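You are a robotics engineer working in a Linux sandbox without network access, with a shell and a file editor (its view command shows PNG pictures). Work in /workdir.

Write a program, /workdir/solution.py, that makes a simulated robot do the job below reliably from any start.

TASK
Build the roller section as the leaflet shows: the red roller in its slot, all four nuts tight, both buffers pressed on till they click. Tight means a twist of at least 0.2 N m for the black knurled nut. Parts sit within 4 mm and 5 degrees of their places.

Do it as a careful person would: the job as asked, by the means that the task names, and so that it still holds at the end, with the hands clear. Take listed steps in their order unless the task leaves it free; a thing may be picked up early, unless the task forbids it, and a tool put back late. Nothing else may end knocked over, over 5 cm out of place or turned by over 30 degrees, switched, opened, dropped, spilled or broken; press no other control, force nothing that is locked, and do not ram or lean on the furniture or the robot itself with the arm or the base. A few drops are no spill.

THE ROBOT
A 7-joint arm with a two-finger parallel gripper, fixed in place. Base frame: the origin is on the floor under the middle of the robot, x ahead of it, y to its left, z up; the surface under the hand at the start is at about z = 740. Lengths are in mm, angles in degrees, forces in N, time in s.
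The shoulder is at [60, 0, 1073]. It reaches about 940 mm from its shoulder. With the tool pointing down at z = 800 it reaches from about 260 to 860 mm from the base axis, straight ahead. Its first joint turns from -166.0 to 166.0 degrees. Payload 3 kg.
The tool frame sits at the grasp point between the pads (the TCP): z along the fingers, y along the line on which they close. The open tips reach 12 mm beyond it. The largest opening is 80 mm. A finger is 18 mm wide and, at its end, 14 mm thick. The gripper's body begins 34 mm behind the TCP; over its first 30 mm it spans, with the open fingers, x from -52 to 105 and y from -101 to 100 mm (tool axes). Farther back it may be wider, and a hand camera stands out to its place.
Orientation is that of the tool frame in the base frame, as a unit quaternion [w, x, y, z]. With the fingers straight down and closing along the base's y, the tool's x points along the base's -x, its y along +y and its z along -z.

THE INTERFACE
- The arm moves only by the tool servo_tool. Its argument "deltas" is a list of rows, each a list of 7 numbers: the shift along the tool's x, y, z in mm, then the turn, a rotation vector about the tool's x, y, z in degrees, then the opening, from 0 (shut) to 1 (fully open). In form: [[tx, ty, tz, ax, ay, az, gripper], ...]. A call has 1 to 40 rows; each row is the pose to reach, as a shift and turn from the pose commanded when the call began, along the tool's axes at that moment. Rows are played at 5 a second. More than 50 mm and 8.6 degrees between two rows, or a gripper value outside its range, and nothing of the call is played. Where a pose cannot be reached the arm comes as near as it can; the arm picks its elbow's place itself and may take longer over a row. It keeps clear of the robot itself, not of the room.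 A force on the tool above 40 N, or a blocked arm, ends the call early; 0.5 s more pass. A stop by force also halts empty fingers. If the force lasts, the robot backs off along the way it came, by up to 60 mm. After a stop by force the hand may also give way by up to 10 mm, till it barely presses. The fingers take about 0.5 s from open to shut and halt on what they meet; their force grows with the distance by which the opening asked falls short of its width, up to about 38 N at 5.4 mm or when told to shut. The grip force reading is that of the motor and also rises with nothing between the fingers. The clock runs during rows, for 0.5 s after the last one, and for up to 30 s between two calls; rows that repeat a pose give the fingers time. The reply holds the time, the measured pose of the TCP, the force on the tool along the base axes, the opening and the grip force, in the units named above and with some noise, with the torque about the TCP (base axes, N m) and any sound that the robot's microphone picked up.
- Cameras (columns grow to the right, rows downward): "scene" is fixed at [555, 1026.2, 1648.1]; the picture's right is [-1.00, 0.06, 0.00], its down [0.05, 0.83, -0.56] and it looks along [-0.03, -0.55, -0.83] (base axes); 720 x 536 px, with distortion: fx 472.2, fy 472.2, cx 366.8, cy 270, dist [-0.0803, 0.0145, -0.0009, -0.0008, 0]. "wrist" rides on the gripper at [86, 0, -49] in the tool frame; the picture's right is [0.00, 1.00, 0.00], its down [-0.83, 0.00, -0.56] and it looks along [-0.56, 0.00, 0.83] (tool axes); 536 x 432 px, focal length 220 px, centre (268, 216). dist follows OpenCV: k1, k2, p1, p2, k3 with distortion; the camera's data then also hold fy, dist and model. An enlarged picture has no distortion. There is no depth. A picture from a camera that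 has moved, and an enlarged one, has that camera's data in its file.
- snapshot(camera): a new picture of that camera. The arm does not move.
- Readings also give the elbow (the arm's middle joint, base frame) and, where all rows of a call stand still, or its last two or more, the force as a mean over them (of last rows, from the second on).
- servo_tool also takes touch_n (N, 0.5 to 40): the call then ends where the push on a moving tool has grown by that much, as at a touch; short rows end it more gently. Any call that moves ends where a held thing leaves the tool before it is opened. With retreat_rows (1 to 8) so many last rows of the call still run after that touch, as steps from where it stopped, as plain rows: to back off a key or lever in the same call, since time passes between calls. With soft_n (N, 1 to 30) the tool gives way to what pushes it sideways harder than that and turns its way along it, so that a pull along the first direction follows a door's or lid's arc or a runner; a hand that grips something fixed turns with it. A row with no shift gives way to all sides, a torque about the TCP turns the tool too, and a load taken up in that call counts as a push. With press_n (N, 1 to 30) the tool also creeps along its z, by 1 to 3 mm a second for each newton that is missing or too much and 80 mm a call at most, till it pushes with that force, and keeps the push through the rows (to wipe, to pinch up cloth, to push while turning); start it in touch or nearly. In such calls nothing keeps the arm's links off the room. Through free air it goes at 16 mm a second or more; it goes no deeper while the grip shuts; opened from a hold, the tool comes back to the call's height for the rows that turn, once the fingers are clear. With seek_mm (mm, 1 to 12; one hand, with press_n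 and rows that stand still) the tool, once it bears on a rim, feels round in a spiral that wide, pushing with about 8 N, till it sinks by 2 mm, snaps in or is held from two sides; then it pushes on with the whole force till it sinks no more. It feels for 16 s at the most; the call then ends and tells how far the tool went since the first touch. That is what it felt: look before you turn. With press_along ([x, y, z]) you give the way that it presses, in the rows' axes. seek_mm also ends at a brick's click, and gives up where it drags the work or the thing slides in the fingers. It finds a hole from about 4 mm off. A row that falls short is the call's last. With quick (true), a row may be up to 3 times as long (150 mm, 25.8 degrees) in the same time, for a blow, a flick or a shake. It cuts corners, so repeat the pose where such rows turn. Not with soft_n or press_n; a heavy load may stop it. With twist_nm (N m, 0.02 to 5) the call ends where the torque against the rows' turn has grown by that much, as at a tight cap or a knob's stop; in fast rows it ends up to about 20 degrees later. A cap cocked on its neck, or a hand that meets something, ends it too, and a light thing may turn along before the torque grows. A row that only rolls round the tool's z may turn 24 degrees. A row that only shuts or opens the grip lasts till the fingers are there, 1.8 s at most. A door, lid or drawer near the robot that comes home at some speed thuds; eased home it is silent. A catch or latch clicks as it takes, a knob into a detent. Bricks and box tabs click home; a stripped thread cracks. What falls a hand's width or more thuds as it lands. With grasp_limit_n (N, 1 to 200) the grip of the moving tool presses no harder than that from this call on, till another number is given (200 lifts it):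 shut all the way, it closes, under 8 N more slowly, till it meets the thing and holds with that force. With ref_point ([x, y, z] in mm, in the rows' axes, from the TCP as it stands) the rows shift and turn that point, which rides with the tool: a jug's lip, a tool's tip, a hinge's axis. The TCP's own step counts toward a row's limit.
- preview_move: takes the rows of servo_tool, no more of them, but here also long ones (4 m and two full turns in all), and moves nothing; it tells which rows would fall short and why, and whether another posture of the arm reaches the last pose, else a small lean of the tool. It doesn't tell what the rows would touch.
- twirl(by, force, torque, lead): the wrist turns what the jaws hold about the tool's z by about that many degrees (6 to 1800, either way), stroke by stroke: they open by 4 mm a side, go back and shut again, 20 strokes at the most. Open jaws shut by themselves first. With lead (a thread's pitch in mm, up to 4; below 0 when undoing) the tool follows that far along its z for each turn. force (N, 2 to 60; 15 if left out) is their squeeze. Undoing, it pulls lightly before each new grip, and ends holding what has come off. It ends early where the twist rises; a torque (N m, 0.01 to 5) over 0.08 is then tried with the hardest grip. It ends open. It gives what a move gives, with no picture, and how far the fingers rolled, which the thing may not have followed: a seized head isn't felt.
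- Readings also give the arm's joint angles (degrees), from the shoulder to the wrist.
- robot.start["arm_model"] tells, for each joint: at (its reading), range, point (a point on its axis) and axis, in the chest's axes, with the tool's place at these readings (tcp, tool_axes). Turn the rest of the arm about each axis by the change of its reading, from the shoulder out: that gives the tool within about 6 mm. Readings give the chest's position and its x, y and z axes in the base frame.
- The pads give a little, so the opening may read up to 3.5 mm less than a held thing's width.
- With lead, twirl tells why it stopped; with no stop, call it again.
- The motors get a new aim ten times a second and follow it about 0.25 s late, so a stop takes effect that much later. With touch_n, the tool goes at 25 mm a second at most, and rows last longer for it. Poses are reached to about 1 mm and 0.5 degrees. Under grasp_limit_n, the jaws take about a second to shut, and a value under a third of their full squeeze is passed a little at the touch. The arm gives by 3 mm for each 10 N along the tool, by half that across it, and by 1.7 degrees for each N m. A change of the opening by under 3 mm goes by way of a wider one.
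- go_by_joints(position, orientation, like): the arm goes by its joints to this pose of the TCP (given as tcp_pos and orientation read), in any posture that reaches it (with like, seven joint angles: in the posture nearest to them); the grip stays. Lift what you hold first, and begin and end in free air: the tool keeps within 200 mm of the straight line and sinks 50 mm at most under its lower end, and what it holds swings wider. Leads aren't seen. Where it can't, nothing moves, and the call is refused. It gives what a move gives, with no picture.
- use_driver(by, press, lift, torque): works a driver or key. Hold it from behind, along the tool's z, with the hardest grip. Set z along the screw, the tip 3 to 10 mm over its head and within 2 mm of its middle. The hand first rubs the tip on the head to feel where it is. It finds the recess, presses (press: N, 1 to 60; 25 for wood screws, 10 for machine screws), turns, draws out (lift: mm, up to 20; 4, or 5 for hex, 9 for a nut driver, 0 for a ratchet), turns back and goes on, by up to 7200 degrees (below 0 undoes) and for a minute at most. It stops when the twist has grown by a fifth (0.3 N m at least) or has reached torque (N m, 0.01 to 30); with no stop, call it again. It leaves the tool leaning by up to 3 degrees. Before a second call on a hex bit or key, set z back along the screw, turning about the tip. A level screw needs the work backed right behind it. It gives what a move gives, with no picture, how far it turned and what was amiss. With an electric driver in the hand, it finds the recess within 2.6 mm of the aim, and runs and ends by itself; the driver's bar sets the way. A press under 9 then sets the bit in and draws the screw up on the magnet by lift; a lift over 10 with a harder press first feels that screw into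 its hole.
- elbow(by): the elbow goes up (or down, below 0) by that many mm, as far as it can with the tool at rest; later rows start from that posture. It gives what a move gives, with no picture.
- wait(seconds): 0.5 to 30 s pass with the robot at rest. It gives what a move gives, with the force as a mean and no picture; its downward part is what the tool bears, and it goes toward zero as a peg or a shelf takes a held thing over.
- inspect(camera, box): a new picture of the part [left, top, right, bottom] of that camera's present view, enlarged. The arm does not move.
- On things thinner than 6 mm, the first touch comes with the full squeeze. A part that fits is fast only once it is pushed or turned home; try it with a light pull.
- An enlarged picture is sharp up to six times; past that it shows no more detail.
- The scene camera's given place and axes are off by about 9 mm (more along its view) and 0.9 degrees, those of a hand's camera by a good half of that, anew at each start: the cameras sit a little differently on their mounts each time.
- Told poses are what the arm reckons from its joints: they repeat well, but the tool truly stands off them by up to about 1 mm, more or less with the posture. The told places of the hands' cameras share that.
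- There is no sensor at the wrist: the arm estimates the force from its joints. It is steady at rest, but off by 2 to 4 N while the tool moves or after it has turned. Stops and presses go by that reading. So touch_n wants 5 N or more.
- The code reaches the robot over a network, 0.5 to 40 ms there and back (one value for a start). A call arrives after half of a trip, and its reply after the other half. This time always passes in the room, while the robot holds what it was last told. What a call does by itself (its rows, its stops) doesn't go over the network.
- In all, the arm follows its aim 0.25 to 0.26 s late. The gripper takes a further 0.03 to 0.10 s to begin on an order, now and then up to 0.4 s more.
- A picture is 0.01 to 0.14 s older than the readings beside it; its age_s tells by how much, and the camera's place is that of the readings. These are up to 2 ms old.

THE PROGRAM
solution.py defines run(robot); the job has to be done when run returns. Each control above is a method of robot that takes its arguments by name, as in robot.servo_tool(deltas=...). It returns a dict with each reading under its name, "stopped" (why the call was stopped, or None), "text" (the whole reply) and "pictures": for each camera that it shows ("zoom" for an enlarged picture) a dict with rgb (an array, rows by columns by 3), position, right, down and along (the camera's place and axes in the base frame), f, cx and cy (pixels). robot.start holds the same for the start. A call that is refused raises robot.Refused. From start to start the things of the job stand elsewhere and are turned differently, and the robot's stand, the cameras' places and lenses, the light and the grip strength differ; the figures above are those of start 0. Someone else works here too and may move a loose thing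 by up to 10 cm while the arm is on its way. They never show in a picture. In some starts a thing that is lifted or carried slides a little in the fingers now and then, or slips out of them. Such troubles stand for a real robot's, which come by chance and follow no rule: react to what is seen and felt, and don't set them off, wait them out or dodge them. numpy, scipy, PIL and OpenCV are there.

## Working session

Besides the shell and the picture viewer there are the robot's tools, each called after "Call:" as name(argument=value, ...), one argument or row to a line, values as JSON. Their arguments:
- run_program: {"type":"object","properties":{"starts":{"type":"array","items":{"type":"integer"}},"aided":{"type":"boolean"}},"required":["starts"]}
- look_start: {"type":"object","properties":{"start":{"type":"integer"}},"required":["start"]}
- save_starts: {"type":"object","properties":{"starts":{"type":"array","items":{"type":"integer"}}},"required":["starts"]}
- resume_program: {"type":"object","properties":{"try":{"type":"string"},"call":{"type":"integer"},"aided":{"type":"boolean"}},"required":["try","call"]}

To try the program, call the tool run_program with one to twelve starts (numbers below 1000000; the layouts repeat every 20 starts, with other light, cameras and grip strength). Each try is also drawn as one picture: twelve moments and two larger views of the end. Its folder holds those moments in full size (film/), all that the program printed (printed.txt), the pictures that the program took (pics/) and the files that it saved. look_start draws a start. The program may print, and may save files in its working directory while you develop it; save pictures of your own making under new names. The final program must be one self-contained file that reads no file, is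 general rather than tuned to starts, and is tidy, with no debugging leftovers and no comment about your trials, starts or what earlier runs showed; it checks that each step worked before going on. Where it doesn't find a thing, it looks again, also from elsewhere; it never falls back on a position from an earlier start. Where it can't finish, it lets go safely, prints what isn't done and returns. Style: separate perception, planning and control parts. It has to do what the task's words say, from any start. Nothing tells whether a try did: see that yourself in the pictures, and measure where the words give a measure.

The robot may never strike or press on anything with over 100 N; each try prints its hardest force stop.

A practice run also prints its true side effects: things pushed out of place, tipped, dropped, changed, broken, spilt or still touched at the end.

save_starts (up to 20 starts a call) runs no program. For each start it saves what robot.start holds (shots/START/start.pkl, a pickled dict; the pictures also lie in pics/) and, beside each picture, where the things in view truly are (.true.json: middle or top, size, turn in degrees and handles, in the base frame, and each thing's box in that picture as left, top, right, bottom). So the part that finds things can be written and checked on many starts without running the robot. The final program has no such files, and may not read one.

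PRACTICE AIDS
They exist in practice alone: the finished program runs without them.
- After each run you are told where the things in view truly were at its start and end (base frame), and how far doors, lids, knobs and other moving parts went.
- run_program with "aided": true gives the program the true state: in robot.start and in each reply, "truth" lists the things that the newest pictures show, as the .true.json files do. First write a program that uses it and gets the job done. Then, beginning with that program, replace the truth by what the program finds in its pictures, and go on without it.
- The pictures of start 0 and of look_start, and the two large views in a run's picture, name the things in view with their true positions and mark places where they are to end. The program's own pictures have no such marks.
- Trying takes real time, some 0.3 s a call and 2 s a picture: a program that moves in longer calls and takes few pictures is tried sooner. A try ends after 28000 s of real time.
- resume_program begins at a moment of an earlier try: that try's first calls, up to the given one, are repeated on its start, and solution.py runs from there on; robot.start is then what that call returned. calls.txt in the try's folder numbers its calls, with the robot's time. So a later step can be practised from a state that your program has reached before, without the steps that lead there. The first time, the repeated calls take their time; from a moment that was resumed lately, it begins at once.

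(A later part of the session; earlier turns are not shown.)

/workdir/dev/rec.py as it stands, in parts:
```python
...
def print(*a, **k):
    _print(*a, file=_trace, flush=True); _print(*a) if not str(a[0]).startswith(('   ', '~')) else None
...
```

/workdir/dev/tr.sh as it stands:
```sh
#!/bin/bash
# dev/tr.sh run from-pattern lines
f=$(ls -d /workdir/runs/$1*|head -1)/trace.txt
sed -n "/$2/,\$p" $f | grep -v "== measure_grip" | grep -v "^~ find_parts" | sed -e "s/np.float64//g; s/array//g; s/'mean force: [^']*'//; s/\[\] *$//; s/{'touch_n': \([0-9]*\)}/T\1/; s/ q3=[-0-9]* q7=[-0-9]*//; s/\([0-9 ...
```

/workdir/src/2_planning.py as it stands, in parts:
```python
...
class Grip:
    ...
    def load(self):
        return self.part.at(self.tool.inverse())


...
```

```bash
cd /workdir; python3 - <<'E'
import pickle
log=pickle.load(open('runs/045_start56/log.pkl','rb'))
last=None
for i,(n,kw,r) in enumerate(log):
    t=r.get('truth')
    if t:
        th=t['things'] if isinstance(t,dict) else t
        b=[(x['centre'],x['yaw'],x['tilt']) for x in th if 'bar' in x['name']]
        if b!=last and len(b)==2: print(i,b); last=b
E
dev/tr.sh 045 "state" 75 170 | grep -v "^~ *\(nut\|buffer\)"
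```

```text
0 [([477.0, 414.0, 782.0], 120.0, 135), ([376.0, 354.0, 748.0], 136.0, 90)]
20 [([478.0, 415.0, 782.0], 121.0, 90), ([376.0, 354.0, 748.0], 136.0, 90)]
21 [([477.0, 414.0, 782.0], 120.0, 92), ([376.0, 354.0, 748.0], 136.0, 90)]
44 [([477.0, 414.0, 782.0], 120.0, 98), ([376.0, 354.0, 748.0], 136.0, 90)]
45 [([477.0, 414.0, 806.0], 120.0, 98), ([376.0, 354.0, 748.0], 136.0, 90)]
46 [([477.0, 414.0, 851.0], 120.0, 98), ([376.0, 354.0, 748.0], 136.0, 90)]
47 [([509.0, 435.0, 896.0], 81.0, 96), ([376.0, 354.0, 748.0], 136.0, 90)]
48 [([550.0, 439.0, 902.0], 7.0, 71), ([376.0, 354.0, 748.0], 136.0, 90)]
49 [([559.0, 438.0, 883.0], -45.0, 45), ([376.0, 354.0, 748.0], 136.0, 90)]
50 [([559.0, 439.0, 884.0], -45.0, 45), ([376.0, 354.0, 748.0], 136.0, 90)]
51 [([559.0, 439.0, 844.0], -45.0, 45), ([376.0, 354.0, 748.0], 136.0, 90)]
52 [([559.0, 439.0, 843.0], -45.0, 45), ([376.0, 354.0, 748.0], 136.0, 90)]
53 [([559.0, 439.0, 831.0], -45.0, 45), ([376.0, 354.0, 748.0], 136.0, 90)]
54 [([559.0, 439.0, 832.0], -45.0, 45), ([376.0, 354.0, 748.0], 136.0, 90)]
59 [([559.0, 439.0, 831.0], -45.0, 45), ([376.0, 354.0, 748.0], 136.0, 90)]
60 [([559.0, 439.0, 814.0], -45.0, 44), ([376.0, 354.0, 748.0], 136.0, 90)]
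61 [([556.0, 435.0, 810.0], -45.0, 0), ([376.0, 354.0, 748.0], 136.0, 90)]
82 [([556.0, 435.0, 834.0], -45.0, 0), ([376.0, 354.0, 748.0], 136.0, 90)]
83 [([556.0, 435.0, 879.0], -45.0, 0), ([376.0, 354.0, 748.0], 136.0, 90)]
84 [([590.0, 471.0, 829.0], -45.0, 0), ([376.0, 354.0, 748.0], 136.0, 90)]
85 [([590.0, 471.0, 816.0], -45.0, 0), ([376.0, 354.0, 748.0], 136.0, 90)]
92 [([591.0, 470.0, 800.0], -45.0, 0), ([376.0, 354.0, 748.0], 136.0, 90)]
98 [([591.0, 471.0, 794.0], -45.0, 0), ([376.0, 354.0, 748.0], 136.0, 90)]
99 [([591.0, 471.0, 791.0], -45.0, 0), ([376.0, 354.0, 748.0], 136.0, 90)]
135 [([591.0, 471.0, 791.0], -45.0, 0), ([376.0, 354.0, 748.0], 136.0, 84)]
136 [([591.0, 471.0, 791.0], -45.0, 0), ([377.0, 354.0, 750.0], 136.0, 84)]
137 [([591.0, 471.0, 791.0], -45.0, 0), ([239.0, 484.0, 750.0], 136.0, 83)]
138 [([591.0, 471.0, 791.0], -45.0, 0), ([224.0, 498.0, 750.0], 136.0, 83)]
139 [([591.0, 471.0, 791.0], -45.0, 0), ([224.0, 499.0, 775.0], 136.0, 83)]
140 [([591.0, 471.0, 791.0], -45.0, 0), ([229.0, 502.0, 772.0], 138.0, 50)]
141 [([591.0, 471.0, 791.0], -45.0, 0), ([228.0, 502.0, 744.0], 136.0, 0)]
165 [([591.0, 471.0, 791.0], -45.0, 0), ([228.0, 502.0, 769.0], 136.0, 0)]
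166 [([591.0, 471.0, 791.0], -45.0, 0), ([229.0, 502.0, 814.0], 136.0, 0)]
167 [([591.0, 471.0, 791.0], -45.0, 0), ([527.0, 406.0, 828.0], 135.0, 0)]
168 [([591.0, 471.0, 791.0], -45.0, 0), ([527.0, 407.0, 816.0], 135.0, 0)]
174 [([591.0, 471.0, 791.0], -45.0, 0), ([528.0, 407.0, 816.0], 135.0, 0)]
175 [([591.0, 471.0, 791.0], -45.0, 0), ([527.0, 407.0, 800.0], 135.0, 0)]
180 [([591.0, 471.0, 791.0], -45.0, 0), ([527.0, 407.0, 799.0], 135.0, 0)]
181 [([591.0, 471.0, 791.0], -45.0, 0), ([526.0, 406.0, 794.0], 135.0, 0)]
182 [([591.0, 471.0, 791.0], -45.0, 0), ([526.0, 406.0, 791.0], 135.0, 0)]
~ state 164
~ == find_part bar 1 real 0
~ == survey real 0
 #1 servo n=18 p=[565.4, 445.5, 1079.8] F=[0.2, 0.0, 0.7] M=0.04 w=0.0 t=292.1 
 #3 servo n=10 p=[755.1, 271.2, 1080.1] F=[-0.3, 0.4, 1.5] M=0.01 w=0.0 t=294.8 
 #5 servo n=17 p=[314.9, 610.4, 1078.8] F=[1.6, -1.4, -0.1] M=0.05 w=0.0 t=298.8 
~ find_leaflet (([408.03, 289.91, 743.16]), (135.01)) (1.6s)
~ keeper bar [477.01 414.34 781.76] x[ 0.5 -0.85 -0.17] z[-0.02 -0.21 0.98] seen 0.99
~ keeper bar [373.27 352.62 745.18] x[-0.72 0.69 -0. ] z[-0.08 -0.08 0.99] seen 0.97 (2.8s)
 #8 servo n=23 p=[584.6, 385.2, 896.6] F=[0.7, 0.0, 1.2] M=0.02 w=79.9 t=314.8 
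 #12 servo n=7 p=[520.8, 320.8, 897.1] F=[1.5, 0.5, 0.6] M=0.02 w=79.9 t=317.0 
~ measure keeper bar [476.83 414.16 781.95] x[ 0.5 -0.85 -0.17] z[ 0.09 -0.15 0.99] seen 0.96 (0.7s)
~ plan_pick tool [493.65 385.5 786.41] yaw/lean ((300.41), ([ 8.37, 4.91, -0. ])) open 25.0 w 16 (0.2s)
 #16 servo n=6 p=[499.6, 375.3, 855.2] F=[1.6, 0.8, 1.2] M=0.01 w=79.9 t=319.8 
 #17 servo n=6 T10 p=[495.7, 382.5, 810.1] F=[-1.9, -2.6, 0.2] M=0.04 w=25.2 t=322.5 
~ last look [ 0.13 -0.22 -0.09]
 #19 servo n=10 T7 p=[494.3, 385.3, 786.3] F=[1.0, 1.0, -0.4] M=-0.02 w=25.2 t=325.2 
 #20 servo n=3 {'grasp_limit_n': 200} p=[495.3, 385.3, 790.4] F=[1.1, -0.6, 7.7] M=-0.06 w=7.4 t=326.6 
 #21 servo n=3 {'grasp_limit_n': 200} p=[495.1, 385.0, 790.3] F=[1.0, 0.8, -1.2] M=-0.08 w=25.5 t=328.3 
 #22 servo n=7 p=[498.9, 375.7, 851.3] F=[1.2, 1.8, -3.7] M=-0.17 w=25.5 t=330.3 
bar 1: the keeper bar is not where it was
~ == recover bar 1 real 39
 #23 servo n=3 {'grasp_limit_n': 200} p=[498.8, 375.8, 851.1] F=[0.8, 1.9, -3.5] M=-0.17 w=25.5 t=331.4 
 #24 servo n=5 T25 p=[498.6, 375.9, 870.0] F=[0.2, -0.5, 1.4] M=-0.04 w=25.5 t=333.1 
~ state 188
~ == find_part bar 1 real 40
~ == survey real 40
 #25 servo n=23 p=[631.9, 236.7, 1079.6] F=[1.4, -1.3, -0.4] M=-0.18 w=25.5 t=338.3 
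 #27 servo n=15 p=[263.0, 550.3, 1080.4] F=[2.1, -0.8, 2.3] M=0.01 w=25.5 t=341.9 
 #29 servo n=10 p=[417.8, 367.7, 1080.1] F=[-0.7, -0.5, 1.7] M=-0.12 w=25.5 t=344.6 
~ find_leaflet (([409.39, 289.43, 740.85]), (134.93)) (1.6s)
~ keeper bar [375.45 354.29 748.54] x[-0.72 0.69 -0. ] z[ 0.69 0.72 -0. ] seen 1.00
~ keeper bar [477.21 414.19 782.22] x[ 0.5 -0.85 -0.17] z[-0.86 -0.5 -0.03] seen 0.98 (11.2s)
 #32 servo n=20 p=[585.0, 383.9, 897.5] F=[0.3, -1.3, 3.9] M=0.12 w=79.9 t=368.3 
 #36 servo n=6 p=[520.9, 321.5, 897.1] F=[1.1, -1.0, 2.5] M=0.14 w=79.9 t=370.3 
~ measure keeper bar [476.95 414.34 782.39] x[ 0.5 -0.85 -0.17] z[-0.86 -0.51 -0. ] seen 0.99 (0.8s)
~ plan_pick None (0.0s)
~ == lay_in_the_open real 92
 #40 servo n=6 p=[491.4, 370.3, 856.8] F=[0.9, -0.5, 2.5] M=0.07 w=79.9 t=374.5 
 #41 servo n=6 T10 p=[492.2, 379.9, 811.2] F=[0.1, -0.2, -0.1] M=0.06 w=23.7 t=377.2 
~ last look [-0.1 -0.1 -0.29]
 #43 servo n=10 T7 p=[492.7, 384.6, 787.7] F=[-0.1, 0.4, 1.3] M=-0.04 w=23.7 t=379.9 
 #44 servo n=3 {'grasp_limit_n': 200} p=[492.6, 384.6, 787.7] F=[-1.8, -0.2, 0.5] M=-0.01 w=7.8 t=381.2 
 #45 servo n=6 p=[492.4, 384.7, 812.1] F=[-0.2, -0.9, -3.1] M=-0.12 w=7.8 t=382.9 
 #46 servo n=6 p=[492.5, 384.4, 857.2] F=[-0.8, 0.1, -3.5] M=-0.02 w=7.8 t=384.7 
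 #47 servo n=12 p=[502.3, 401.7, 896.7] F=[-0.3, -1.2, -2.3] M=-0.29 w=7.8 t=388.5 
 #48 servo n=12 p=[517.3, 431.1, 897.0] F=[0.1, -0.1, -2.4] M=-0.49 w=7.8 t=391.5 
 #49 servo n=12 p=[530.7, 454.9, 891.3] F=[-0.5, 1.0, -2.4] M=-0.88 w=7.8 t=394.5 
 #50 elbow n=0 {'by': 35.41} p=[530.6, 455.4, 891.6] F=[0.3, -0.2, -2.9] M=-0.89 w=7.8 t=396.2 
 #51 servo n=4 p=[530.3, 455.9, 851.5] F=[0.0, 0.4, -2.5] M=-0.88 w=7.8 t=397.5 
 #52 elbow n=0 {'by': 10.58} p=[530.4, 455.9, 851.1] F=[0.2, -0.3, -1.7] M=-0.84 w=7.8 t=398.3 
 #53 servo n=5 T10 p=[530.3, 455.6, 838.6] F=[1.5, -0.2, -0.8] M=0.19 w=7.8 t=399.9 
 #54 servo n=3 p=[530.3, 455.8, 839.5] F=[0.1, 0.4, -1.6] M=0.06 w=7.8 t=401.0 
~ measure_grip (([-32.26, 0.08, 10.72]), ([-89.93, 0.07, 0.12]), 'part', ([558.56, 438.72, 832.18]))
 #59 servo n=3 p=[529.8, 455.8, 838.9] F=[0.4, 0.6, -2.2] M=0.06 w=7.8 t=402.5 
 #60 servo n=13 T7 p=[530.5, 455.9, 822.3] F=[0.1, -0.6, 2.9] M=-0.03 w=7.8 t=405.6 
 #61 servo n=3 {'grasp_limit_n': 200} p=[530.7, 455.8, 822.4] F=[0.4, 0.2, 0.5] M=0.0 w=43.7 t=407.4 
 #62 servo n=10 p=[530.1, 455.8, 879.9] F=[-0.8, -0.3, -1.8] M=-0.04 w=43.7 t=409.9 
~ state 226
~ == find_part bar 1 real 139
 #63 servo n=12 p=[565.8, 448.2, 929.6] F=[-2.1, -0.8, -0.8] M=0.17 w=79.5 t=413.1 
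 #64 servo n=12 p=[626.1, 437.1, 929.7] F=[-1.0, -0.9, -0.5] M=0.62 w=79.5 t=416.1 
 #65 elbow n=0 {'by': 13.86} p=[625.9, 437.2, 929.4] F=[-0.9, -0.5, 1.4] M=0.59 w=79.5 t=417.2 
```

```bash
cd /workdir && ls && wc -l src/*.py && cat build.sh dev/mk.sh && cat src/0_geometry.py
```

```text
backup
build.sh
dev
pics
runs
shots
solution.py
src
start0
  294 src/0_geometry.py
  437 src/1_perception.py
  505 src/2_planning.py
  154 src/3_control.py
  496 src/4_job.py
 1886 total
#!/bin/sh
# ./build.sh [extra dev files...]
cd /workdir && cat src/[0-9]*.py "$@" > solution.py && python3 -c "import ast;ast.parse(open('solution.py').read())" && wc -l solution.py
#!/bin/bash
# usage: dev/mk.sh [run call] [stop_after_n_seats]
cd /workdir; ./build.sh dev/rec.py
if [ -n "$1" ] && [ "$1" != "-" ]; then echo "RESUME = ('$1', $2)" >> solution.py; fi
if [ -n "$3" ]; then cat >> solution.py <<F
_inst0 = Job.install
def _inst(self, seat):
    if len(self.world.fitted) >= $3: _save(self); raise SystemError('dev stop')
    return _inst0(self, seat)
Job.install = _inst
F
fi
python3 -c "import ast;ast.parse(open('/workdir/solution.py').read())"
"""Builds the roller section: five rollers, two keeper bars, four nuts and two buffers.

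The file has five parts: geometry (poses and the kit's dimensions), perception,
planning, control, and the job that ties them together.
Lengths are in mm, angles in degrees, forces in N.
"""
import collections
import functools
import itertools
import re

import cv2
import numpy as np
from scipy.spatial.transform import Rotation

# ======================================================================================
# Geometry
# ======================================================================================

X, Y, Z = np.eye(3)


class Trouble(Exception):
    """A step did not work out."""


def unit(v):
    v = np.asarray(v, float)
    return v / np.maximum(np.linalg.norm(v, axis=-1, keepdims=True), 1e-9)


def level(v):
    return np.asarray(v, float) * [1, 1, 0]


def turn(rotvec):
    return Rotation.from_rotvec(np.array(rotvec, float), degrees=True).as_matrix()


def rotvec(R):
    return Rotation.from_matrix(R).as_rotvec(degrees=True)


def heading(v):
    return np.degrees(np.arctan2(v[1], v[0]))


def bearing(angle):
    return np.array([np.cos(np.radians(angle)), np.sin(np.radians(angle)), 0.0])


def wrap(angle, middle=0.0):
    return (angle - middle + 180) % 360 - 180 + middle


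def angle_between(a, b):
    return np.degrees(np.arccos(np.clip(unit(a) @ unit(b), -1, 1)))


def shortest_turn(a, b):
    """Rotation vector that takes direction a to direction b."""
    return unit(np.cross(a, b)) * angle_between(a, b)


def angle_about(axis, a, b):
    """How far to turn about the axis to bring direction a in line with direction b."""
    return shortest_turn(a - axis * (a @ axis), b - axis * (b @ axis)) @ axis


def grid(xs, ys, zs):
    return np.stack(np.meshgrid(xs, ys, zs, indexing='ij'), axis=-1).reshape(-1, 3).astype(float)


def circle(radius, count=24):
    a = np.arange(count) * 2 * np.pi / count
    return radius * np.column_stack([np.cos(a), np.sin(a), 0 * a])


class Pose:
    """A rigid placement: pose(points) maps local points outward, a @ b chains two."""

    def __init__(self, p=(0, 0, 0), R=None):
        self.p = np.array(p, float)
        self.R = np.eye(3) if R is None else R

    def __call__(self, points):
        return np.asarray(points, float) @ self.R.T + self.p

    def __matmul__(self, other):
        return Pose(self(other.p), self.R @ other.R)

    def local(self, points):
        return (np.asarray(points, float) - self.p) @ self.R

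    def inverse(self):
        return Pose(-self.p @ self.R, self.R.T)

    def shifted(self, by):
        return Pose(self.p + by, self.R)

    def turned(self, by, about=None):
        about = self.p if about is None else about
        return Pose(about + turn(by) @ (self.p - about), turn(by) @ self.R)

    def nudged(self, step):
        """Shifted by step[:3] and turned by step[3:], both in the pose's own axes."""
        return self @ Pose(step[:3], turn(step[3:6]))

    x = property(lambda self: self.R[:, 0])
    y = property(lambda self: self.R[:, 1])
    z = property(lambda self: self.R[:, 2])


def upright(p, yaw=0.0):
    return Pose(p, turn(Z * yaw))


class Solid:
    """A box, or with round_axis a cylinder, for clearance and line-of-sight tests."""

    def __init__(self, pose, half, round_axis=None):
        self.pose, self.half, self.round_axis = pose, np.array(half, float), round_axis

    @staticmethod
    def spanning(pose, low, high, round_axis=None):
        low, high = np.array(low, float), np.array(high, float)
        return Solid(pose @ Pose((low + high) / 2), abs(high - low) / 2, round_axis)

    def distance(self, points):
        q = abs(self.pose.local(points))
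        if self.round_axis is None:
            d = q - self.half
        else:
            k = self.round_axis
            radial = np.linalg.norm(np.delete(q, k, axis=1), axis=1)
            d = np.column_stack([q[:, k] - self.half[k], radial - self.half[k - 1]])
        return np.linalg.norm(np.maximum(d, 0), axis=1) + np.minimum(d.max(axis=1), 0)

    def hides(self, eye, points, grow=0.0):
        start = self.pose.local(eye)
        way = self.pose.local(points) - start
        way[abs(way) < 1e-9] = 1e-9
        a, b = (-self.half - grow - start) / way, (self.half + grow - start) / way
        enter, leave = np.minimum(a, b).max(axis=1), np.maximum(a, b).min(axis=1)
        return (enter < leave) & (leave > 0) & (enter < 1)

    def skin(self, spacing):
        """Points all over the surface."""
        q = grid(*[np.linspace(-h, h, int(np.ceil(2 * h / spacing)) + 1) for h in self.half])
        q = q[(abs(q) > self.half - 1e-6).any(axis=1)]
        if self.round_axis is not None:
            across, radius = np.arange(3) != self.round_axis, self.half[self.round_axis - 1]
            q[:, across] *= radius / np.maximum(np.linalg.norm(q[:, across], axis=1, keepdims=True), radius)
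        return self.pose(q)


# The frame's axes: x along the rails towards the buffers, z up from the bench.
BENCH_Z = 740.0
PLATE_HALF, PLATE_TOP = (225.0, 66.0), 6.0
RAIL_Y, RAIL_HALF, RAIL_TOP = 45.0, (200.0, 7.0), 47.0
SLOTS, SLOT_MOUTH, AXLE_Z = 64.0 * np.arange(-2, 3), 6.3, 42.0
STUD_X, STUD_TOP = 186.0, 66.0
BLOCK_X, BLOCK_HALF_Y, BLOCK_TOP = (204.0, 224.5), 35.5, 50.0
PIN_X, PIN_Y, PIN_TOP = 213.0, 19.0, 68.5
THREAD_PITCH, NUT_TRAVEL, KNURL_PITCH = 1.25, 7.5, 30.0

# The leaflet's axes: x along its foot, y from the foot to the back of its stand, z up.
LEAFLET_HALF, LEAFLET_SHEET, LEAFLET_LEAN, LEAFLET_BASE = 210.0, 300.0, 28.5, 190.0
SHEET = Pose(R=turn(X * (90 - LEAFLET_LEAN)))
TOP_VIEW_MIDDLE, TOP_VIEW_HALF = (128.0, 68.0, 0.0), (76.0, 40.0)


def lathe(profile, count=48):
    return np.vstack([circle(radius, count) + Z * height for radius, height in profile])


def slab(low, high):
    """Corners of a box, with more points between them so that any part of it can be cut off."""
    return grid(*[np.linspace(a, b, int(np.ceil((b - a) / 25)) + 1) for a, b in zip(low, high)])


class Face:
    """A convex shape of one colour, whose outline is sampled at the given spacing and may be ragged."""

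    def __init__(self, colour, corners, spacing, ragged=0.12):
        self.colour, self.corners, self.spacing, self.ragged = colour, corners, spacing, ragged
        self.rim = 2 * np.sort(np.ptp(corners, axis=0))[1:].sum()


RAIL_PIECES = list(zip([-RAIL_HALF[0] + 2, *(SLOTS + SLOT_MOUTH)], [*(SLOTS - SLOT_MOUTH), RAIL_HALF[0] - 2]))


def frame_faces(rail_pieces):
    return [Face('dark', slab((-PLATE_HALF[0], -PLATE_HALF[1], 0), (*PLATE_HALF, PLATE_TOP)), 6),
            Face('steel', slab((BLOCK_X[0], -BLOCK_HALF_Y, BLOCK_TOP), (BLOCK_X[1], BLOCK_HALF_Y, BLOCK_TOP)), 4),
            *[Face('steel', slab((start, y - RAIL_HALF[1], RAIL_TOP), (end, y + RAIL_HALF[1], RAIL_TOP)), 4)
              for start, end in rail_pieces for y in (-RAIL_Y, RAIL_Y)]]


# From afar a slot's two sides are easily mixed up, so the plain frame leaves the slots out.
PLAIN_FRAME, SLOTTED_FRAME = frame_faces([(RAIL_PIECES[0][0], RAIL_PIECES[-1][1])]), frame_faces(RAIL_PIECES)
LEAFLET_FACES = [Face('paper', SHEET(slab((-LEAFLET_HALF, 3, 0), (LEAFLET_HALF, LEAFLET_SHEET, 0))), 8)]


class Kind:
    """A sort of part: how many there are, its size about its middle, the axis it is round about, the shape it
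    shows, how much of that outline proves it, and how much leaves no doubt about its pose."""

    def __init__(self, name, count, half, round_axis, face, proof, sure):
        self.name, self.count, self.half, self.round_axis = name, count, np.array(half, float), round_axis
        self.faces, self.proof, self.sure = [face], proof, sure


DRUM_LENGTH = 68.0
DRUM = lathe([(22, -34), (24, -32), (24, 32), (22, 34)]) @ turn(X * 90)
GREY_ROLLER = Kind('grey roller', 4, (24, 37, 24), 1, Face('grey', DRUM, 2), 0.45, 0.65)
RED_ROLLER = Kind('red roller', 1, (24, 37, 24), 1, Face('red', DRUM, 2), 0.45, 0.8)
BAR = Kind('keeper bar', 2, (200, 8, 4), None, Face('blue', slab((-200, -8, -4), (200, 8, 4)), 3), 0.55, 0.7)
NUT = Kind('nut', 4, (13, 13, 5.5), 2, Face('black', lathe([(12.6, -5.5), (12.6, 5.5)]), 1, 0.35), 0.55, 0.85)
BUFFER = Kind('buffer', 2, (12, 12, 20), 2, Face('yellow', lathe([(12, -20), (12, 17), (9, 20)]), 1.5), 0.55, 0.9)
ROLLERS = (GREY_ROLLER, RED_ROLLER)
KINDS = (*ROLLERS, BAR, NUT, BUFFER)


class Part:
    """One part where it was seen, with the share of its outline that the pictures bore out. It is sided if its
    top, along z, can be told from its bottom. A nut goes on one way only, but looks the same from both sides."""

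    def __init__(self, kind, pose, seen=0.0, sided=False):
        self.kind, self.pose, self.seen, self.views = kind, pose, seen, []
        self.sided = sided or kind is BUFFER

    def at(self, pose):
        return Part(self.kind, pose, self.seen, self.sided)

    def solids(self):
        if self.kind in ROLLERS:
            return [Solid(self.pose, half, 1) for half in ((24, 34, 24), (11, 37, 11), (4, 52, 4))]
        return [Solid(self.pose, self.kind.half, self.kind.round_axis)]

    def corners(self):
        return self.pose(self.kind.faces[0].corners)

    def overlaps(self, other, views):
        """Whether this part stands on the other's line of sight in most of the views."""
        spine = self.pose(np.linspace(-0.6, 0.6, 7)[:, None] * X * self.kind.half[0])
        eyes = [view.pose.p for view in views if view.shows(spine).any()]
        return np.mean([other.solids()[0].hides(eye, 2 * spine - eye) for eye in eyes] or [0]) > 0.4


def bar_ends(bar):
    along = BAR.faces[0].corners[:, 0]
    return [bar.corners()[along * end > 145] for end in (-1, 1)]


def frame_solids(frame):
    solids = [Solid.spanning(frame, (-PLATE_HALF[0], -PLATE_HALF[1], 0), (*PLATE_HALF, PLATE_TOP)),
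              Solid.spanning(frame, (BLOCK_X[0], -BLOCK_HALF_Y, 0), (BLOCK_X[1], BLOCK_HALF_Y, BLOCK_TOP))]
    for side in (-1, 1):
        solids.append(Solid(frame @ Pose((0, side * RAIL_Y, RAIL_TOP / 2)), (*RAIL_HALF, RAIL_TOP / 2)))
        solids.append(Solid(frame @ Pose((PIN_X, side * PIN_Y, PIN_TOP - 10)), (5, 5, 10), 2))
        solids += [Solid(frame @ Pose((x, side * RAIL_Y, STUD_TOP - 10)), (4, 4, 10), 2)
                   for x in (-STUD_X, STUD_X)]
    return solids


def leaflet_solids(leaflet):
    return [Solid.spanning(leaflet @ SHEET, (-LEAFLET_HALF, 0, -20), (LEAFLET_HALF, LEAFLET_SHEET, 0)),
            Solid.spanning(leaflet, (-LEAFLET_HALF, 0, 0), (LEAFLET_HALF, LEAFLET_BASE, 4))]


# The hand, in the tool's axes.
TIP, FULL_OPENING, HAND_CAMERA = 12.0, 80.0, (86.0, 0.0, -49.5)
HAND_BODY = [((-31, -101, -100), (31, 101, -34)),
             ((64, -18, -78), (106, 18, -34)),
             ((30, -10, -125), (90, 10, -70)),
             ((-66, -20, -105), (-35, 20, -52)),
             ((-50, -90, -165), (50, 60, -100)),
             ((-52, -52, -260), (52, 52, -165))]


def finger_solids(tool, opening):
    solids = []
    for side in (-1, 1):
        inner = side * opening / 2
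        solids.append(Solid.spanning(tool, (-9, inner, -8), (9, inner + side * 14.5, TIP)))
        solids.append(Solid.spanning(tool, (-10, inner + side * 4, -21), (10, inner + side * 20, -8)))
        solids.append(Solid.spanning(tool, (-11, inner, -34), (11, inner + side * 27, -21)))
    return solids


def hand_solids(tool, opening):
    return [Solid.spanning(tool, *span) for span in HAND_BODY] + finger_solids(tool, opening)
```

```bash
cd /workdir && cat src/1_perception.py
```

```text
# ======================================================================================
# Perception
# ======================================================================================

BENCH_RGB = np.array([0.90, 1.0, 0.88])
# Ranges of lightness, red over blue and green over both, each as (low, high, softness).
COLOURS = {
    'bench': ((0.3, 9, 0.1), (-0.1, 0.13, 0.06), (0.07, 0.2, 0.03)),
    'paper': ((0.55, 9, 0.15), (0.05, 0.27, 0.04), (-0.02, 0.075, 0.03)),
    'steel': ((0.85, 9, 0.7), (-0.3, 0.3, 0.1), (-0.1, 0.09, 0.06)),
    'dark': ((-9, 0.58, 0.25), (-0.4, 0.3, 0.2), (-0.2, 0.12, 0.08)),
    'black': ((-9, 0.48, 0.2), (-0.4, 0.65, 0.2), (-0.2, 0.12, 0.08)),
    'grey': ((0.27, 1.15, 0.14), (-0.25, 0.09, 0.08), (-0.1, 0.06, 0.04)),
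    'lit grey': ((0.47, 1.15, 0.2), (-0.25, 0.09, 0.08), (-0.1, 0.06, 0.04)),
    'wood': ((0.3, 9, 0.1), (0.38, 1.0, 0.15), (0.0, 0.22, 0.06)),
    'yellow': ((0.15, 9, 0.1), (0.8, 9, 0.3), (0.27, 9, 0.15)),
    'red': ((0.15, 9, 0.1), (0.55, 9, 0.4), (-9, -0.25, 0.2)),
    'blue': ((0.1, 9, 0.1), (-9, -0.5, 0.4), (-9, 9, 1)),
}


def likeness(colour, rgb):
    """How well balanced pixels fit a colour's name, from 0 to 1."""
    r, g, b = np.moveaxis(rgb + 0.03, -1, 0)
    fit = 1.0
    for value, (low, high, soft) in zip(((r + g + b) / 3, np.log(r / b), np.log(g * g / (r * b)) / 2), COLOURS[colour]):
        fit = fit * np.clip(np.minimum(value - low, high - value) / soft + 0.5, 0, 1)
    return fit


def told_pose(picture):
    axes = np.column_stack([picture[key] for key in ('right', 'down', 'along')])
    return Pose(picture['position'], Rotation.from_matrix(axes).as_matrix())


class Camera:
    """A camera's gain for each colour, and the correction that takes its told pose to its true one."""

    def __init__(self, name, picture):
        self.name, self.picture, self.on_hand = name, picture, name == 'wrist'
        self.gain, self.correction = None, Pose()
        self.samples, self.mount, self.offset = [], Pose(HAND_CAMERA), np.zeros(3)

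    def learn_mount(self, picture, tool):
        """The hand camera's told pose is the tool's with a mount on it, plus an offset that is fixed in the room."""
        self.samples.append((tool, told_pose(picture)))
        rows = [np.hstack([tool.R, np.eye(3)]) for tool, _ in self.samples] + [0.1 * np.eye(3, 6)]
        misfits = [told.p - tool(HAND_CAMERA) for tool, told in self.samples] + [np.zeros(3)]
        shift, self.offset = np.linalg.lstsq(np.vstack(rows), np.concatenate(misfits))[0].reshape(2, 3)
        axes = Rotation.from_matrix([tool.R.T @ told.R for tool, told in self.samples]).mean().as_matrix()
        self.mount = Pose(HAND_CAMERA + shift, axes)

    def tool_at(self, picture):
        return told_pose(picture).shifted(-self.offset) @ self.mount.inverse()


class View:
    """One picture, with where it was taken from and what of the robot stood in its way."""

    def __init__(self, camera, picture, told, blockers, weight=1.0):
        self.camera, self.told, self.blockers, self.weight = camera, told, blockers, weight
        self.rgb = cv2.GaussianBlur(np.asarray(picture['rgb'], np.float32), (0, 0), 0.7)
        self.size = np.array(self.rgb.shape[1::-1])
        self.focal = np.array([picture['f'], picture.get('fy', picture['f'])])
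        self.centre = np.array([picture['cx'], picture['cy']]) - 0.5
        self.dist, self.gain = picture.get('dist'), camera.gain

    pose = property(lambda self: self.told.shifted(-self.camera.offset) @ self.camera.correction)

    def project(self, points):
        q = self.pose.local(points)
        xy = q[..., :2] / np.maximum(q[..., 2:], 1.0)
        if self.dist is not None:
            k1, k2, p1, p2, k3 = self.dist
            r2 = np.minimum((xy ** 2).sum(axis=-1, keepdims=True), 1.5)
            skew = 2 * (xy @ [p2, p1])[..., None]
            xy = xy * (1 + r2 * (k1 + r2 * (k2 + r2 * k3)) + skew) + r2 * [p2, p1]
        return xy * self.focal + self.centre

    def scale(self, points):
        """Pixels per mm at the points."""
        return self.focal[0] / np.maximum(self.pose.local(points)[..., 2], 1.0)

    def shows(self, points, solids=()):
        pixels, eye = self.project(points), self.pose.p
        shown = ((pixels > 3) & (pixels < self.size - 4)).all(axis=1)
        nearer = points + 4 * unit(eye - points)
        for solid in (*self.blockers, *solids):
            if shown.any():
                shown[shown] = ~solid.hides(eye, nearer[shown], 0.7)
        return shown

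    def sample(self, pixels):
        """Balanced colours at a two-dimensional array of pixels."""
        return self.gain * cv2.remap(self.rgb, pixels.astype(np.float32), None, cv2.INTER_LINEAR,
                                     borderMode=cv2.BORDER_REPLICATE)

    def balance(self, bench_points):
        """Sets the gains so that the bench has its usual colour, if enough of it shows."""
        points = bench_points[self.shows(bench_points)]
        if len(points) < 40:
            return
        self.gain = 1.0
        raw = self.sample(self.project(points)[None])[0] + 1
        green = np.log(raw[:, 1] ** 2 / (raw[:, 0] * raw[:, 2])) / 2
        bench = (green > 0.06) & (green < 0.25) & (raw[:, 1] > 0.95 * raw[:, 0]) & (raw[:, 1] > 90)
        if bench.sum() >= 30 or self.camera.gain is None:
            self.camera.gain = BENCH_RGB / np.median(raw[bench] if bench.sum() >= 30 else raw, axis=0)
        self.gain = self.camera.gain


class Trace:
    """The edges that one view shows near the outlines of a model's convex faces."""

    STEPS = np.arange(-27, 24)

    def __init__(self, view, pose, faces, solids, reach):
        self.view = view
        outlines = [self.outline(pose, face) for face in faces]
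        points, normals = (np.vstack(column) for column in zip(*outlines))
        colours = np.repeat([face.colour for face in faces], [len(o[0]) for o in outlines])
        shown = view.shows(pose(points), solids)
        self.points, self.normals, self.shown = points[shown], normals[shown], shown.sum()
        self.share = self.shown / sum(face.rim / face.spacing for face in faces)
        self.targets, self.scale = view.project(pose(self.points)), view.scale(pose(self.points))
        if self.shown:
            self.search(colours[shown], reach)
        self.noise = np.hypot(0.35, max(faces[0].ragged, 0 if view.camera.on_hand else 0.3) * self.scale)

    def outline(self, pose, face):
        corners = face.corners[self.view.pose.local(pose(face.corners))[:, 2] > 8]
        if len(corners) < 3:
            return np.zeros((0, 3)), np.zeros((0, 2))
        pixels = self.view.project(pose(corners))
        ring = cv2.convexHull(pixels.astype(np.float32), returnPoints=False)[:, 0]
        ring = np.append(ring, ring[0])
        run = np.append(0, np.cumsum(np.linalg.norm(np.diff(corners[ring], axis=0), axis=1)))
        at = np.arange(face.spacing / 2, run[-1], face.spacing)
        points = np.column_stack([np.interp(at, run, corners[ring, k]) for k in range(3)])
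        tangents = unit(np.diff(pixels[ring], axis=0))[np.searchsorted(run, at) - 1]
        return points, tangents[:, ::-1] * [1, -1]

    def search(self, colours, reach):
        """Moves each target along its normal to the best edge, and drops those that find none."""
        pitch = np.maximum(max(reach / 20, 0.25) * self.scale, 0.6)
        lines = self.targets[:, None] + (pitch[:, None] * self.STEPS)[..., None] * self.normals[:, None]
        rgb = self.view.sample(lines)
        own = np.zeros(rgb.shape[:2])
        for colour in set(colours):
            own[colours == colour] = likeness(colour, rgb[colours == colour])
        steps = self.STEPS[7:-3]

        def along(values, shift):
            return values[:, 7 + shift:7 + shift + len(steps)]

        contrast = np.linalg.norm(along(rgb, 1) - along(rgb, -1), axis=2)
        offset = pitch[:, None] * steps / np.maximum(reach * self.scale, 2.5)[:, None]
        inside = np.max([along(own, -2), along(own, -3), 0.4 * along(own, -7)], axis=0)
        outside = np.minimum(along(own, 2), along(own, 3))
        merit = np.sqrt(contrast) * inside * (1 - 0.75 * outside) * np.exp(-offset ** 2) * (abs(offset) <= 1)
        rows, best = np.arange(len(rgb)), merit.argmax(axis=1).clip(3, merit.shape[1] - 4)
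        found = (merit[rows, best] > 0.05) & (contrast[rows, best] > 0.05)
        for _ in range(2):
            best = best + np.stack([contrast[rows, best + k] for k in (-1, 0, 1)]).argmax(axis=0) - 1
        before, peak, after = (contrast[rows, best + k] for k in (-1, 0, 1))
        shift = np.clip((after - before) / np.maximum(4 * peak - 2 * before - 2 * after, 1e-6), -0.5, 0.5)
        self.targets = self.targets + (pitch * (steps[best] + shift))[:, None] * self.normals
        self.points, self.normals, self.targets, self.scale = (
            array[found] for array in (self.points, self.normals, self.targets, self.scale))

    def misfit(self, pose, swell):
        """How far the outline, swollen by so many mm, lies outside the edges, in units of their noise."""
        pixels = ((self.view.project(pose(self.points)) - self.targets) * self.normals).sum(axis=1)
        return (pixels + swell * self.scale) / self.noise


def align(views, faces, place, spread, solids, reaches):
    """Finds the values x, each expected within its spread of zero, for which the faces at place(x) fit
    the edges in the views. Returns that pose and the share of the visible outline that bears it out."""
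    spread = np.append(spread, 0.25)
    x = np.zeros(len(spread))
    for reach in reaches:
        pose = place(x[:-1] * spread[:-1])
        traces = [Trace(view, pose, faces, solids(pose), reach) for view in views]

        def misfit(values):
            placed = place(values[:-1] * spread[:-1])
            return np.concatenate([trace.misfit(placed, values[-1] * spread[-1]) for trace in traces])

        errors = misfit(x)
        slopes = np.column_stack([(misfit(x + 0.01 * axis) - errors) / 0.01 for axis in np.eye(len(x))])
        tolerance = np.concatenate([np.maximum(reach * t.scale / t.noise / 3, 1.5) for t in traces])
        trust = np.concatenate([np.full(len(t.points), t.view.weight * min(1, 40 / max(t.shown, 1))) for t in traces])
        step = np.zeros(len(x))
        for _ in range(6):
            weights = trust / tolerance / (1 + ((errors + slopes @ step) / tolerance) ** 2) ** 2
            step = -np.linalg.solve(slopes.T * weights @ slopes + np.eye(len(x)), slopes.T * weights @ errors + x)
        x += step
        x[-1] = np.clip(x[-1], -1.5, 1.5)
    matched = np.sum(abs(misfit(x)) < 4)
    shown = sum(trace.shown for trace in traces)
    return place(x[:-1] * spread[:-1]), matched / max(shown, 1) * min(1, 4 * sum(t.share for t in traces))


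WIDE, NARROW = (12, 8, 5, 3, 2, 1.5), (4, 2.5, 1.5, 1.2)
# How high above the bench a loose part's underside may be: on a holder, hung between the rails, on top of the frame.
LEVELS = (7, 24, 52)


def refit(views, kind, pose, doubt, solids, reaches):
    """The part of that kind near pose as the views show it. doubt is how far off pose may be: in mm sideways,
    in mm up or down, and in degrees."""
    if not views:
        return Part(kind, pose)
    spread = np.repeat(np.array(doubt, float), (2, 1, 3))
    if kind.round_axis is not None:
        spread[3 + kind.round_axis] = 0

    def place(x):
        return Pose(pose.p + x[:3], pose.R @ turn(x[3:]))

    return Part(kind, *align(views, kind.faces, place, spread, lambda _: solids, reaches))


class Chart:
    """A map of a level rectangle of the bench, on which patterns of colour are sought."""

    def __init__(self, pose, half, cell):
        self.pose, self.half, self.cell = pose, np.array(half), cell
        xs, ys = (np.arange(-h, h + cell / 2, cell) for h in half)
        self.shape, self.points = (len(xs), len(ys)), pose(grid(xs, ys, (0,)))

    def paint(self, views, colour, height, solids=()):
        """How much of the colour the views show at that height: from -1 to 1, and 0 where none sees it."""
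        points = self.points + self.pose.z * height
        total, count = np.zeros(self.shape), np.zeros(self.shape)
        for view in views:
            shown = view.shows(points, solids).reshape(self.shape)
            total += shown * (2 * likeness(colour, view.sample(view.project(points).reshape(*self.shape, 2))) - 1)
            count += shown
        return (total / np.maximum(count, 1)).astype(np.float32)

    def gaps(self, taken):
        """Each cell's distance from the nearest one that is taken."""
        return self.cell * (cv2.distanceTransform((~taken).astype(np.uint8), cv2.DIST_L2, 3) - 0.5)

    def kernel(self, patches, yaw):
        size = int(max(np.hypot(*np.max(np.abs([low, high]), axis=0)) for low, high, _ in patches) / self.cell) + 1
        steps = np.arange(-size, size + 1) * self.cell
        q = (grid(steps, steps, (0,)) @ turn(Z * yaw))[:, :2]
        label = np.full(len(q), -1)
        for index, (low, high, _) in enumerate(patches):
            label[((q >= low) & (q <= high)).all(axis=1)] = index
        kernel = sum(weight * (label == k) / max(np.sum(label == k), 1) for k, (*_, weight) in enumerate(patches))
        return kernel.reshape(len(steps), -1).astype(np.float32)

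    def matches(self, views, pattern, yaws, spacing, solids=()):
        """Yields the poses that suit a pattern, best first. Its layers are (colour, height, patches), and a
        patch is (low corner, high corner, weight); later patches cover earlier ones."""
        layers = [(self.paint(views, colour, height, solids), patches) for colour, height, patches in pattern]
        scores = np.array([sum(cv2.filter2D(paint, -1, self.kernel(patches, yaw), borderType=cv2.BORDER_CONSTANT)
                               for paint, patches in layers).ravel() for yaw in yaws])
        best = scores.max(axis=0) / sum(abs(patch[2]) for _, patches in layers for patch in patches)
        while best.max() > 0.15:
            k = best.argmax()
            pose = Pose(self.points[k], self.pose.R @ turn(Z * yaws[scores[:, k].argmax()]))
            yield pose
            best[(abs(pose.local(self.points)[:, :2]) <= spacing).all(axis=1)] = 0


FRAME_PATTERN = [
    ('bench', 15, [((-265, -110), (265, 110), 1), ((-235, -80), (235, 80), 0)]),
    ('dark', 15, [((-250, -95), (250, 95), -1), ((-220, -66), (220, 66), 0), ((-190, -25), (190, 25), 1)]),
    ('steel', RAIL_TOP, [((-195, -52), (195, -38), 0.5), ((-195, 38), (195, 52), 0.5),
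                         ((204, -30), (222, 30), 0.4), ((-222, -30), (-204, 30), -0.4)])]


def leaflet_pattern():
    layers = [('paper', 0, [((-LEAFLET_HALF, -20), (LEAFLET_HALF, -2), -1)])]
    for height in (10, 50, 100):
        y = height * np.tan(np.radians(LEAFLET_LEAN))
        layers.append(('paper', height, [((-LEAFLET_HALF - 30, y - 6), (LEAFLET_HALF + 30, y + 6), -0.4),
                                         ((-LEAFLET_HALF, y - 6), (LEAFLET_HALF, y + 6), 0.6)]))
    return layers


def spot_frame(view, chart):
    """Roughly where the frame stands, or None. The likeliest places by colour are tried against the edges."""
    matches = itertools.islice(chart.matches([view], FRAME_PATTERN, np.arange(0, 360, 4), (50, 50)), 8)
    fits = [align([view], PLAIN_FRAME, pose.nudged, (15, 15, 4, 0.1, 0.1, 3), frame_solids, (14, 10, 7, 4))
            for pose in matches]
    pose, seen = max(fits, key=lambda fit: fit[1], default=(None, 0))
    return upright((*pose.p[:2], BENCH_Z), heading(pose.x)) if seen > 0.55 else None


def fit_frame(views, faces, frame, spread, camera_spread, reaches):
    """Fits the frame to one camera's views, and with it that camera's correction."""
    camera, correction = views[0].camera, views[0].camera.correction

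    def place(x):
        camera.correction = correction.nudged(x[6:])
        return frame.nudged(x[:6])

    return align(views, faces, place, np.concatenate([spread, camera_spread]), frame_solids, reaches)


def true_up_wrist(views, frame):
    """Fits the frame and the hand camera to each other. Returns the frame's pose and how well it is borne out."""
    frame = upright((*frame.p[:2], BENCH_Z), heading(frame.x))
    for faces, reaches in ((PLAIN_FRAME, (14, 10, 7, 4, 2.5)), (SLOTTED_FRAME, (2.5, 1.5, 1.5))):
        frame, seen = fit_frame(views, faces, frame, (10, 10, 0.1, 0.05, 0.05, 2), (5, 5, 7, 0.6, 0.6, 0.6), reaches)
    return frame, seen


def aim_scene(view, frame):
    """Corrects the scene camera roughly, so that it sees the frame where the frame is."""
    apparent = spot_frame(view, Chart(frame, (300, 300), 6)) or frame
    view.camera.correction = view.told.inverse() @ frame @ apparent.inverse() @ view.pose


def true_up_scene(views, frame):
    """Fits the scene camera to the frame: first to its plate, and at last to its upper faces alone."""
    stages = (PLAIN_FRAME[:2], (12, 10, 8, 5)), (PLAIN_FRAME, (5, 3, 2)), (SLOTTED_FRAME[1:], (3, 2, 1.5, 1.5))
    for faces, reaches in stages:
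        fit_frame(views, faces, frame, np.zeros(6), (8, 8, 15, 0.8, 0.8, 0.8), reaches)


def find_leaflet(views, chart):
    """The leaflet's stand, from views of its front, or None."""
    for pose in itertools.islice(chart.matches(views, leaflet_pattern(), np.arange(0, 360, 3), (100, 100)), 5):
        pose, seen = align(views, LEAFLET_FACES, pose.nudged, (15, 15, 1, 0.3, 0.1, 3), lambda _: (), (20, 12, 6, 3, 2))
        if seen > 0.55:
            return pose
    return None


def read_red_slot(views, leaflet):
    """The slot in which the leaflet's view from above shows the red roller, or None."""
    chart = Chart(leaflet @ SHEET @ Pose(TOP_VIEW_MIDDLE), TOP_VIEW_HALF, 0.5)
    across = chart.pose.local(chart.points)[:, 0]
    bars, red, buffers = (across[chart.paint(views, colour, 0).ravel() > 0] for colour in ('blue', 'red', 'yellow'))
    if len(bars) < 400 or len(red) < 200 or len(buffers) < 30:
        return None
    left, right = np.percentile(bars, [0.5, 99.5])
    middle, scale = (left + right) / 2, 2 * (STUD_X - NUT.half[0]) / (right - left)
    along = (np.median(red) - middle) * scale * np.sign(np.median(buffers) - middle)
    slot = int(abs(SLOTS - along).argmin())
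    return slot if abs(SLOTS[slot] - along) < 20 else None


def candidates(views, kind, count, chart, world):
    """Yields, for each level and attitude in which a part of the kind can lie, the likeliest few on the chart."""
    screens = leaflet_solids(world.leaflet) + world.assembly()
    colours = ('grey', 'lit grey') if kind is GREY_ROLLER else (kind.faces[0].colour,)
    for tipped, rise, colour in itertools.product((0, 90), LEVELS, colours):
        half = abs(turn(X * tipped) @ kind.half)
        core = np.maximum(half[:2] - 3, 4)
        pattern = [(colour, rise + half[2],
                    [(-half[:2] - 11, half[:2] + 11, -0.7), (-half[:2] - 3, half[:2] + 3, 0), (-core, core, 1)])]
        yaws = [0] if half[0] == half[1] else np.arange(0, 180, 2 if kind is BAR else 15)
        matches = chart.matches(views, pattern, yaws, (2 * half[0] - 8, 2 * half[1] + 2), screens)
        fits = [refit(views, kind, pose @ Pose(Z * (rise + half[2]), turn(X * tipped)), (6, 6, 5), screens, WIDE)
                for pose in itertools.islice((pose for pose in matches if world.in_range(pose.p)), count)]
        yield [part for part in fits if part.seen > kind.proof and world.has_room_for(part)]


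def find_parts(views, kind, count, chart, world):
    """Up to count loose parts of a kind. The usual ways for them to lie are tried first."""
    pool, parts = [], []
    for more in candidates(views, kind, count + 7, chart, world) if count else ():
        pool, parts = sorted(pool + more, key=world.credit, reverse=True), []
        for part in pool:
            if not any(part.overlaps(other, views) for other in parts + world.fitted if other.kind is kind):
                parts.append(part)
        if len(parts) >= count and world.credit(parts[count - 1]) > kind.sure:
            break
    return parts[:count]


def measure(views, part, world):
    """A loose part's pose from close views. If it does not lie as it seemed to, the spot is searched afresh."""
    kind, solids = part.kind, world.solids(without=part)

    def best_fit(guesses):
        turns = {BAR: (0, 90), BUFFER: (0, 180)}.get(kind, (0,))
        starts = [squared(Part(kind, guess.pose @ Pose(R=turn(X * angle))), 45 if kind is BAR else 10)
                  for guess in guesses for angle in turns]
        fits = [refit(views, kind, start.pose, (5, 5, 4), solids, WIDE)
                for start in starts if kind is not BUFFER or start.pose.z[2] > -0.7]
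        return max(fits, key=lambda fit: fit.seen)

    found = best_fit([part])
    if kind is BAR:
        found = best_fit([part, found])
    elif found.seen < kind.sure:
        spot = Chart(upright((*part.pose.p[:2], BENCH_Z)), (2.5 * max(kind.half),) * 2, 2)
        others = [other for more in candidates(views, kind, 2, spot, world) for other in more
                  if np.linalg.norm(level(other.pose.p - part.pose.p)) < 30]
        found = best_fit([part, *others])
    return squared(found, 12 if kind is BAR else 4)


def squared(part, within):
    """The part set level, if it is within so many degrees of that; a bar keeps the slope of its length."""
    up = unit(Z - part.pose.x * part.pose.x[2]) if part.kind is BAR else Z
    tip = min((shortest_turn(axis, up) for axis in (*part.pose.R.T, *-part.pose.R.T)), key=np.linalg.norm)
    return part.at(part.pose.turned(tip)) if np.linalg.norm(tip) <= within else part


class Wood:
    """Where the racks, the rest and the tray are."""

    TOP = 12.0

    def __init__(self, views, chart, solids):
        wooden = chart.paint(views, 'wood', self.TOP, solids) >= 0.2
        _, patches = cv2.connectedComponents(wooden.astype(np.uint8))
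        specks = np.bincount(patches.ravel())[patches] < 12
        self.chart, self.gaps = chart, chart.gaps(wooden & ~specks)

    def distance(self, points):
        q = self.chart.pose.local(points)
        cells = np.clip(np.round((q[:, :2] + self.chart.half) / self.chart.cell), 0, np.array(self.chart.shape) - 1)
        return np.maximum(self.gaps[tuple(cells.astype(int).T)], q[:, 2] - self.TOP)


def open_spots(views, chart, world):
    """A few roomy places on the bare bench that are in front of the leaflet and easy to reach."""
    room = chart.gaps(chart.paint(views, 'bench', 0, world.solids()) < 0.1).ravel()
    room[world.leaflet.local(chart.points)[:, 1] > -55] = 0
    room[np.linalg.norm(level(chart.points - SHOULDER), axis=1) > 665] = 0
    spots = []
    while room.max() > 40 and len(spots) < 4:
        spots.append(chart.points[room.argmax()])
        room[np.linalg.norm(chart.points - spots[-1], axis=1) < 70] = 0
    return spots
```

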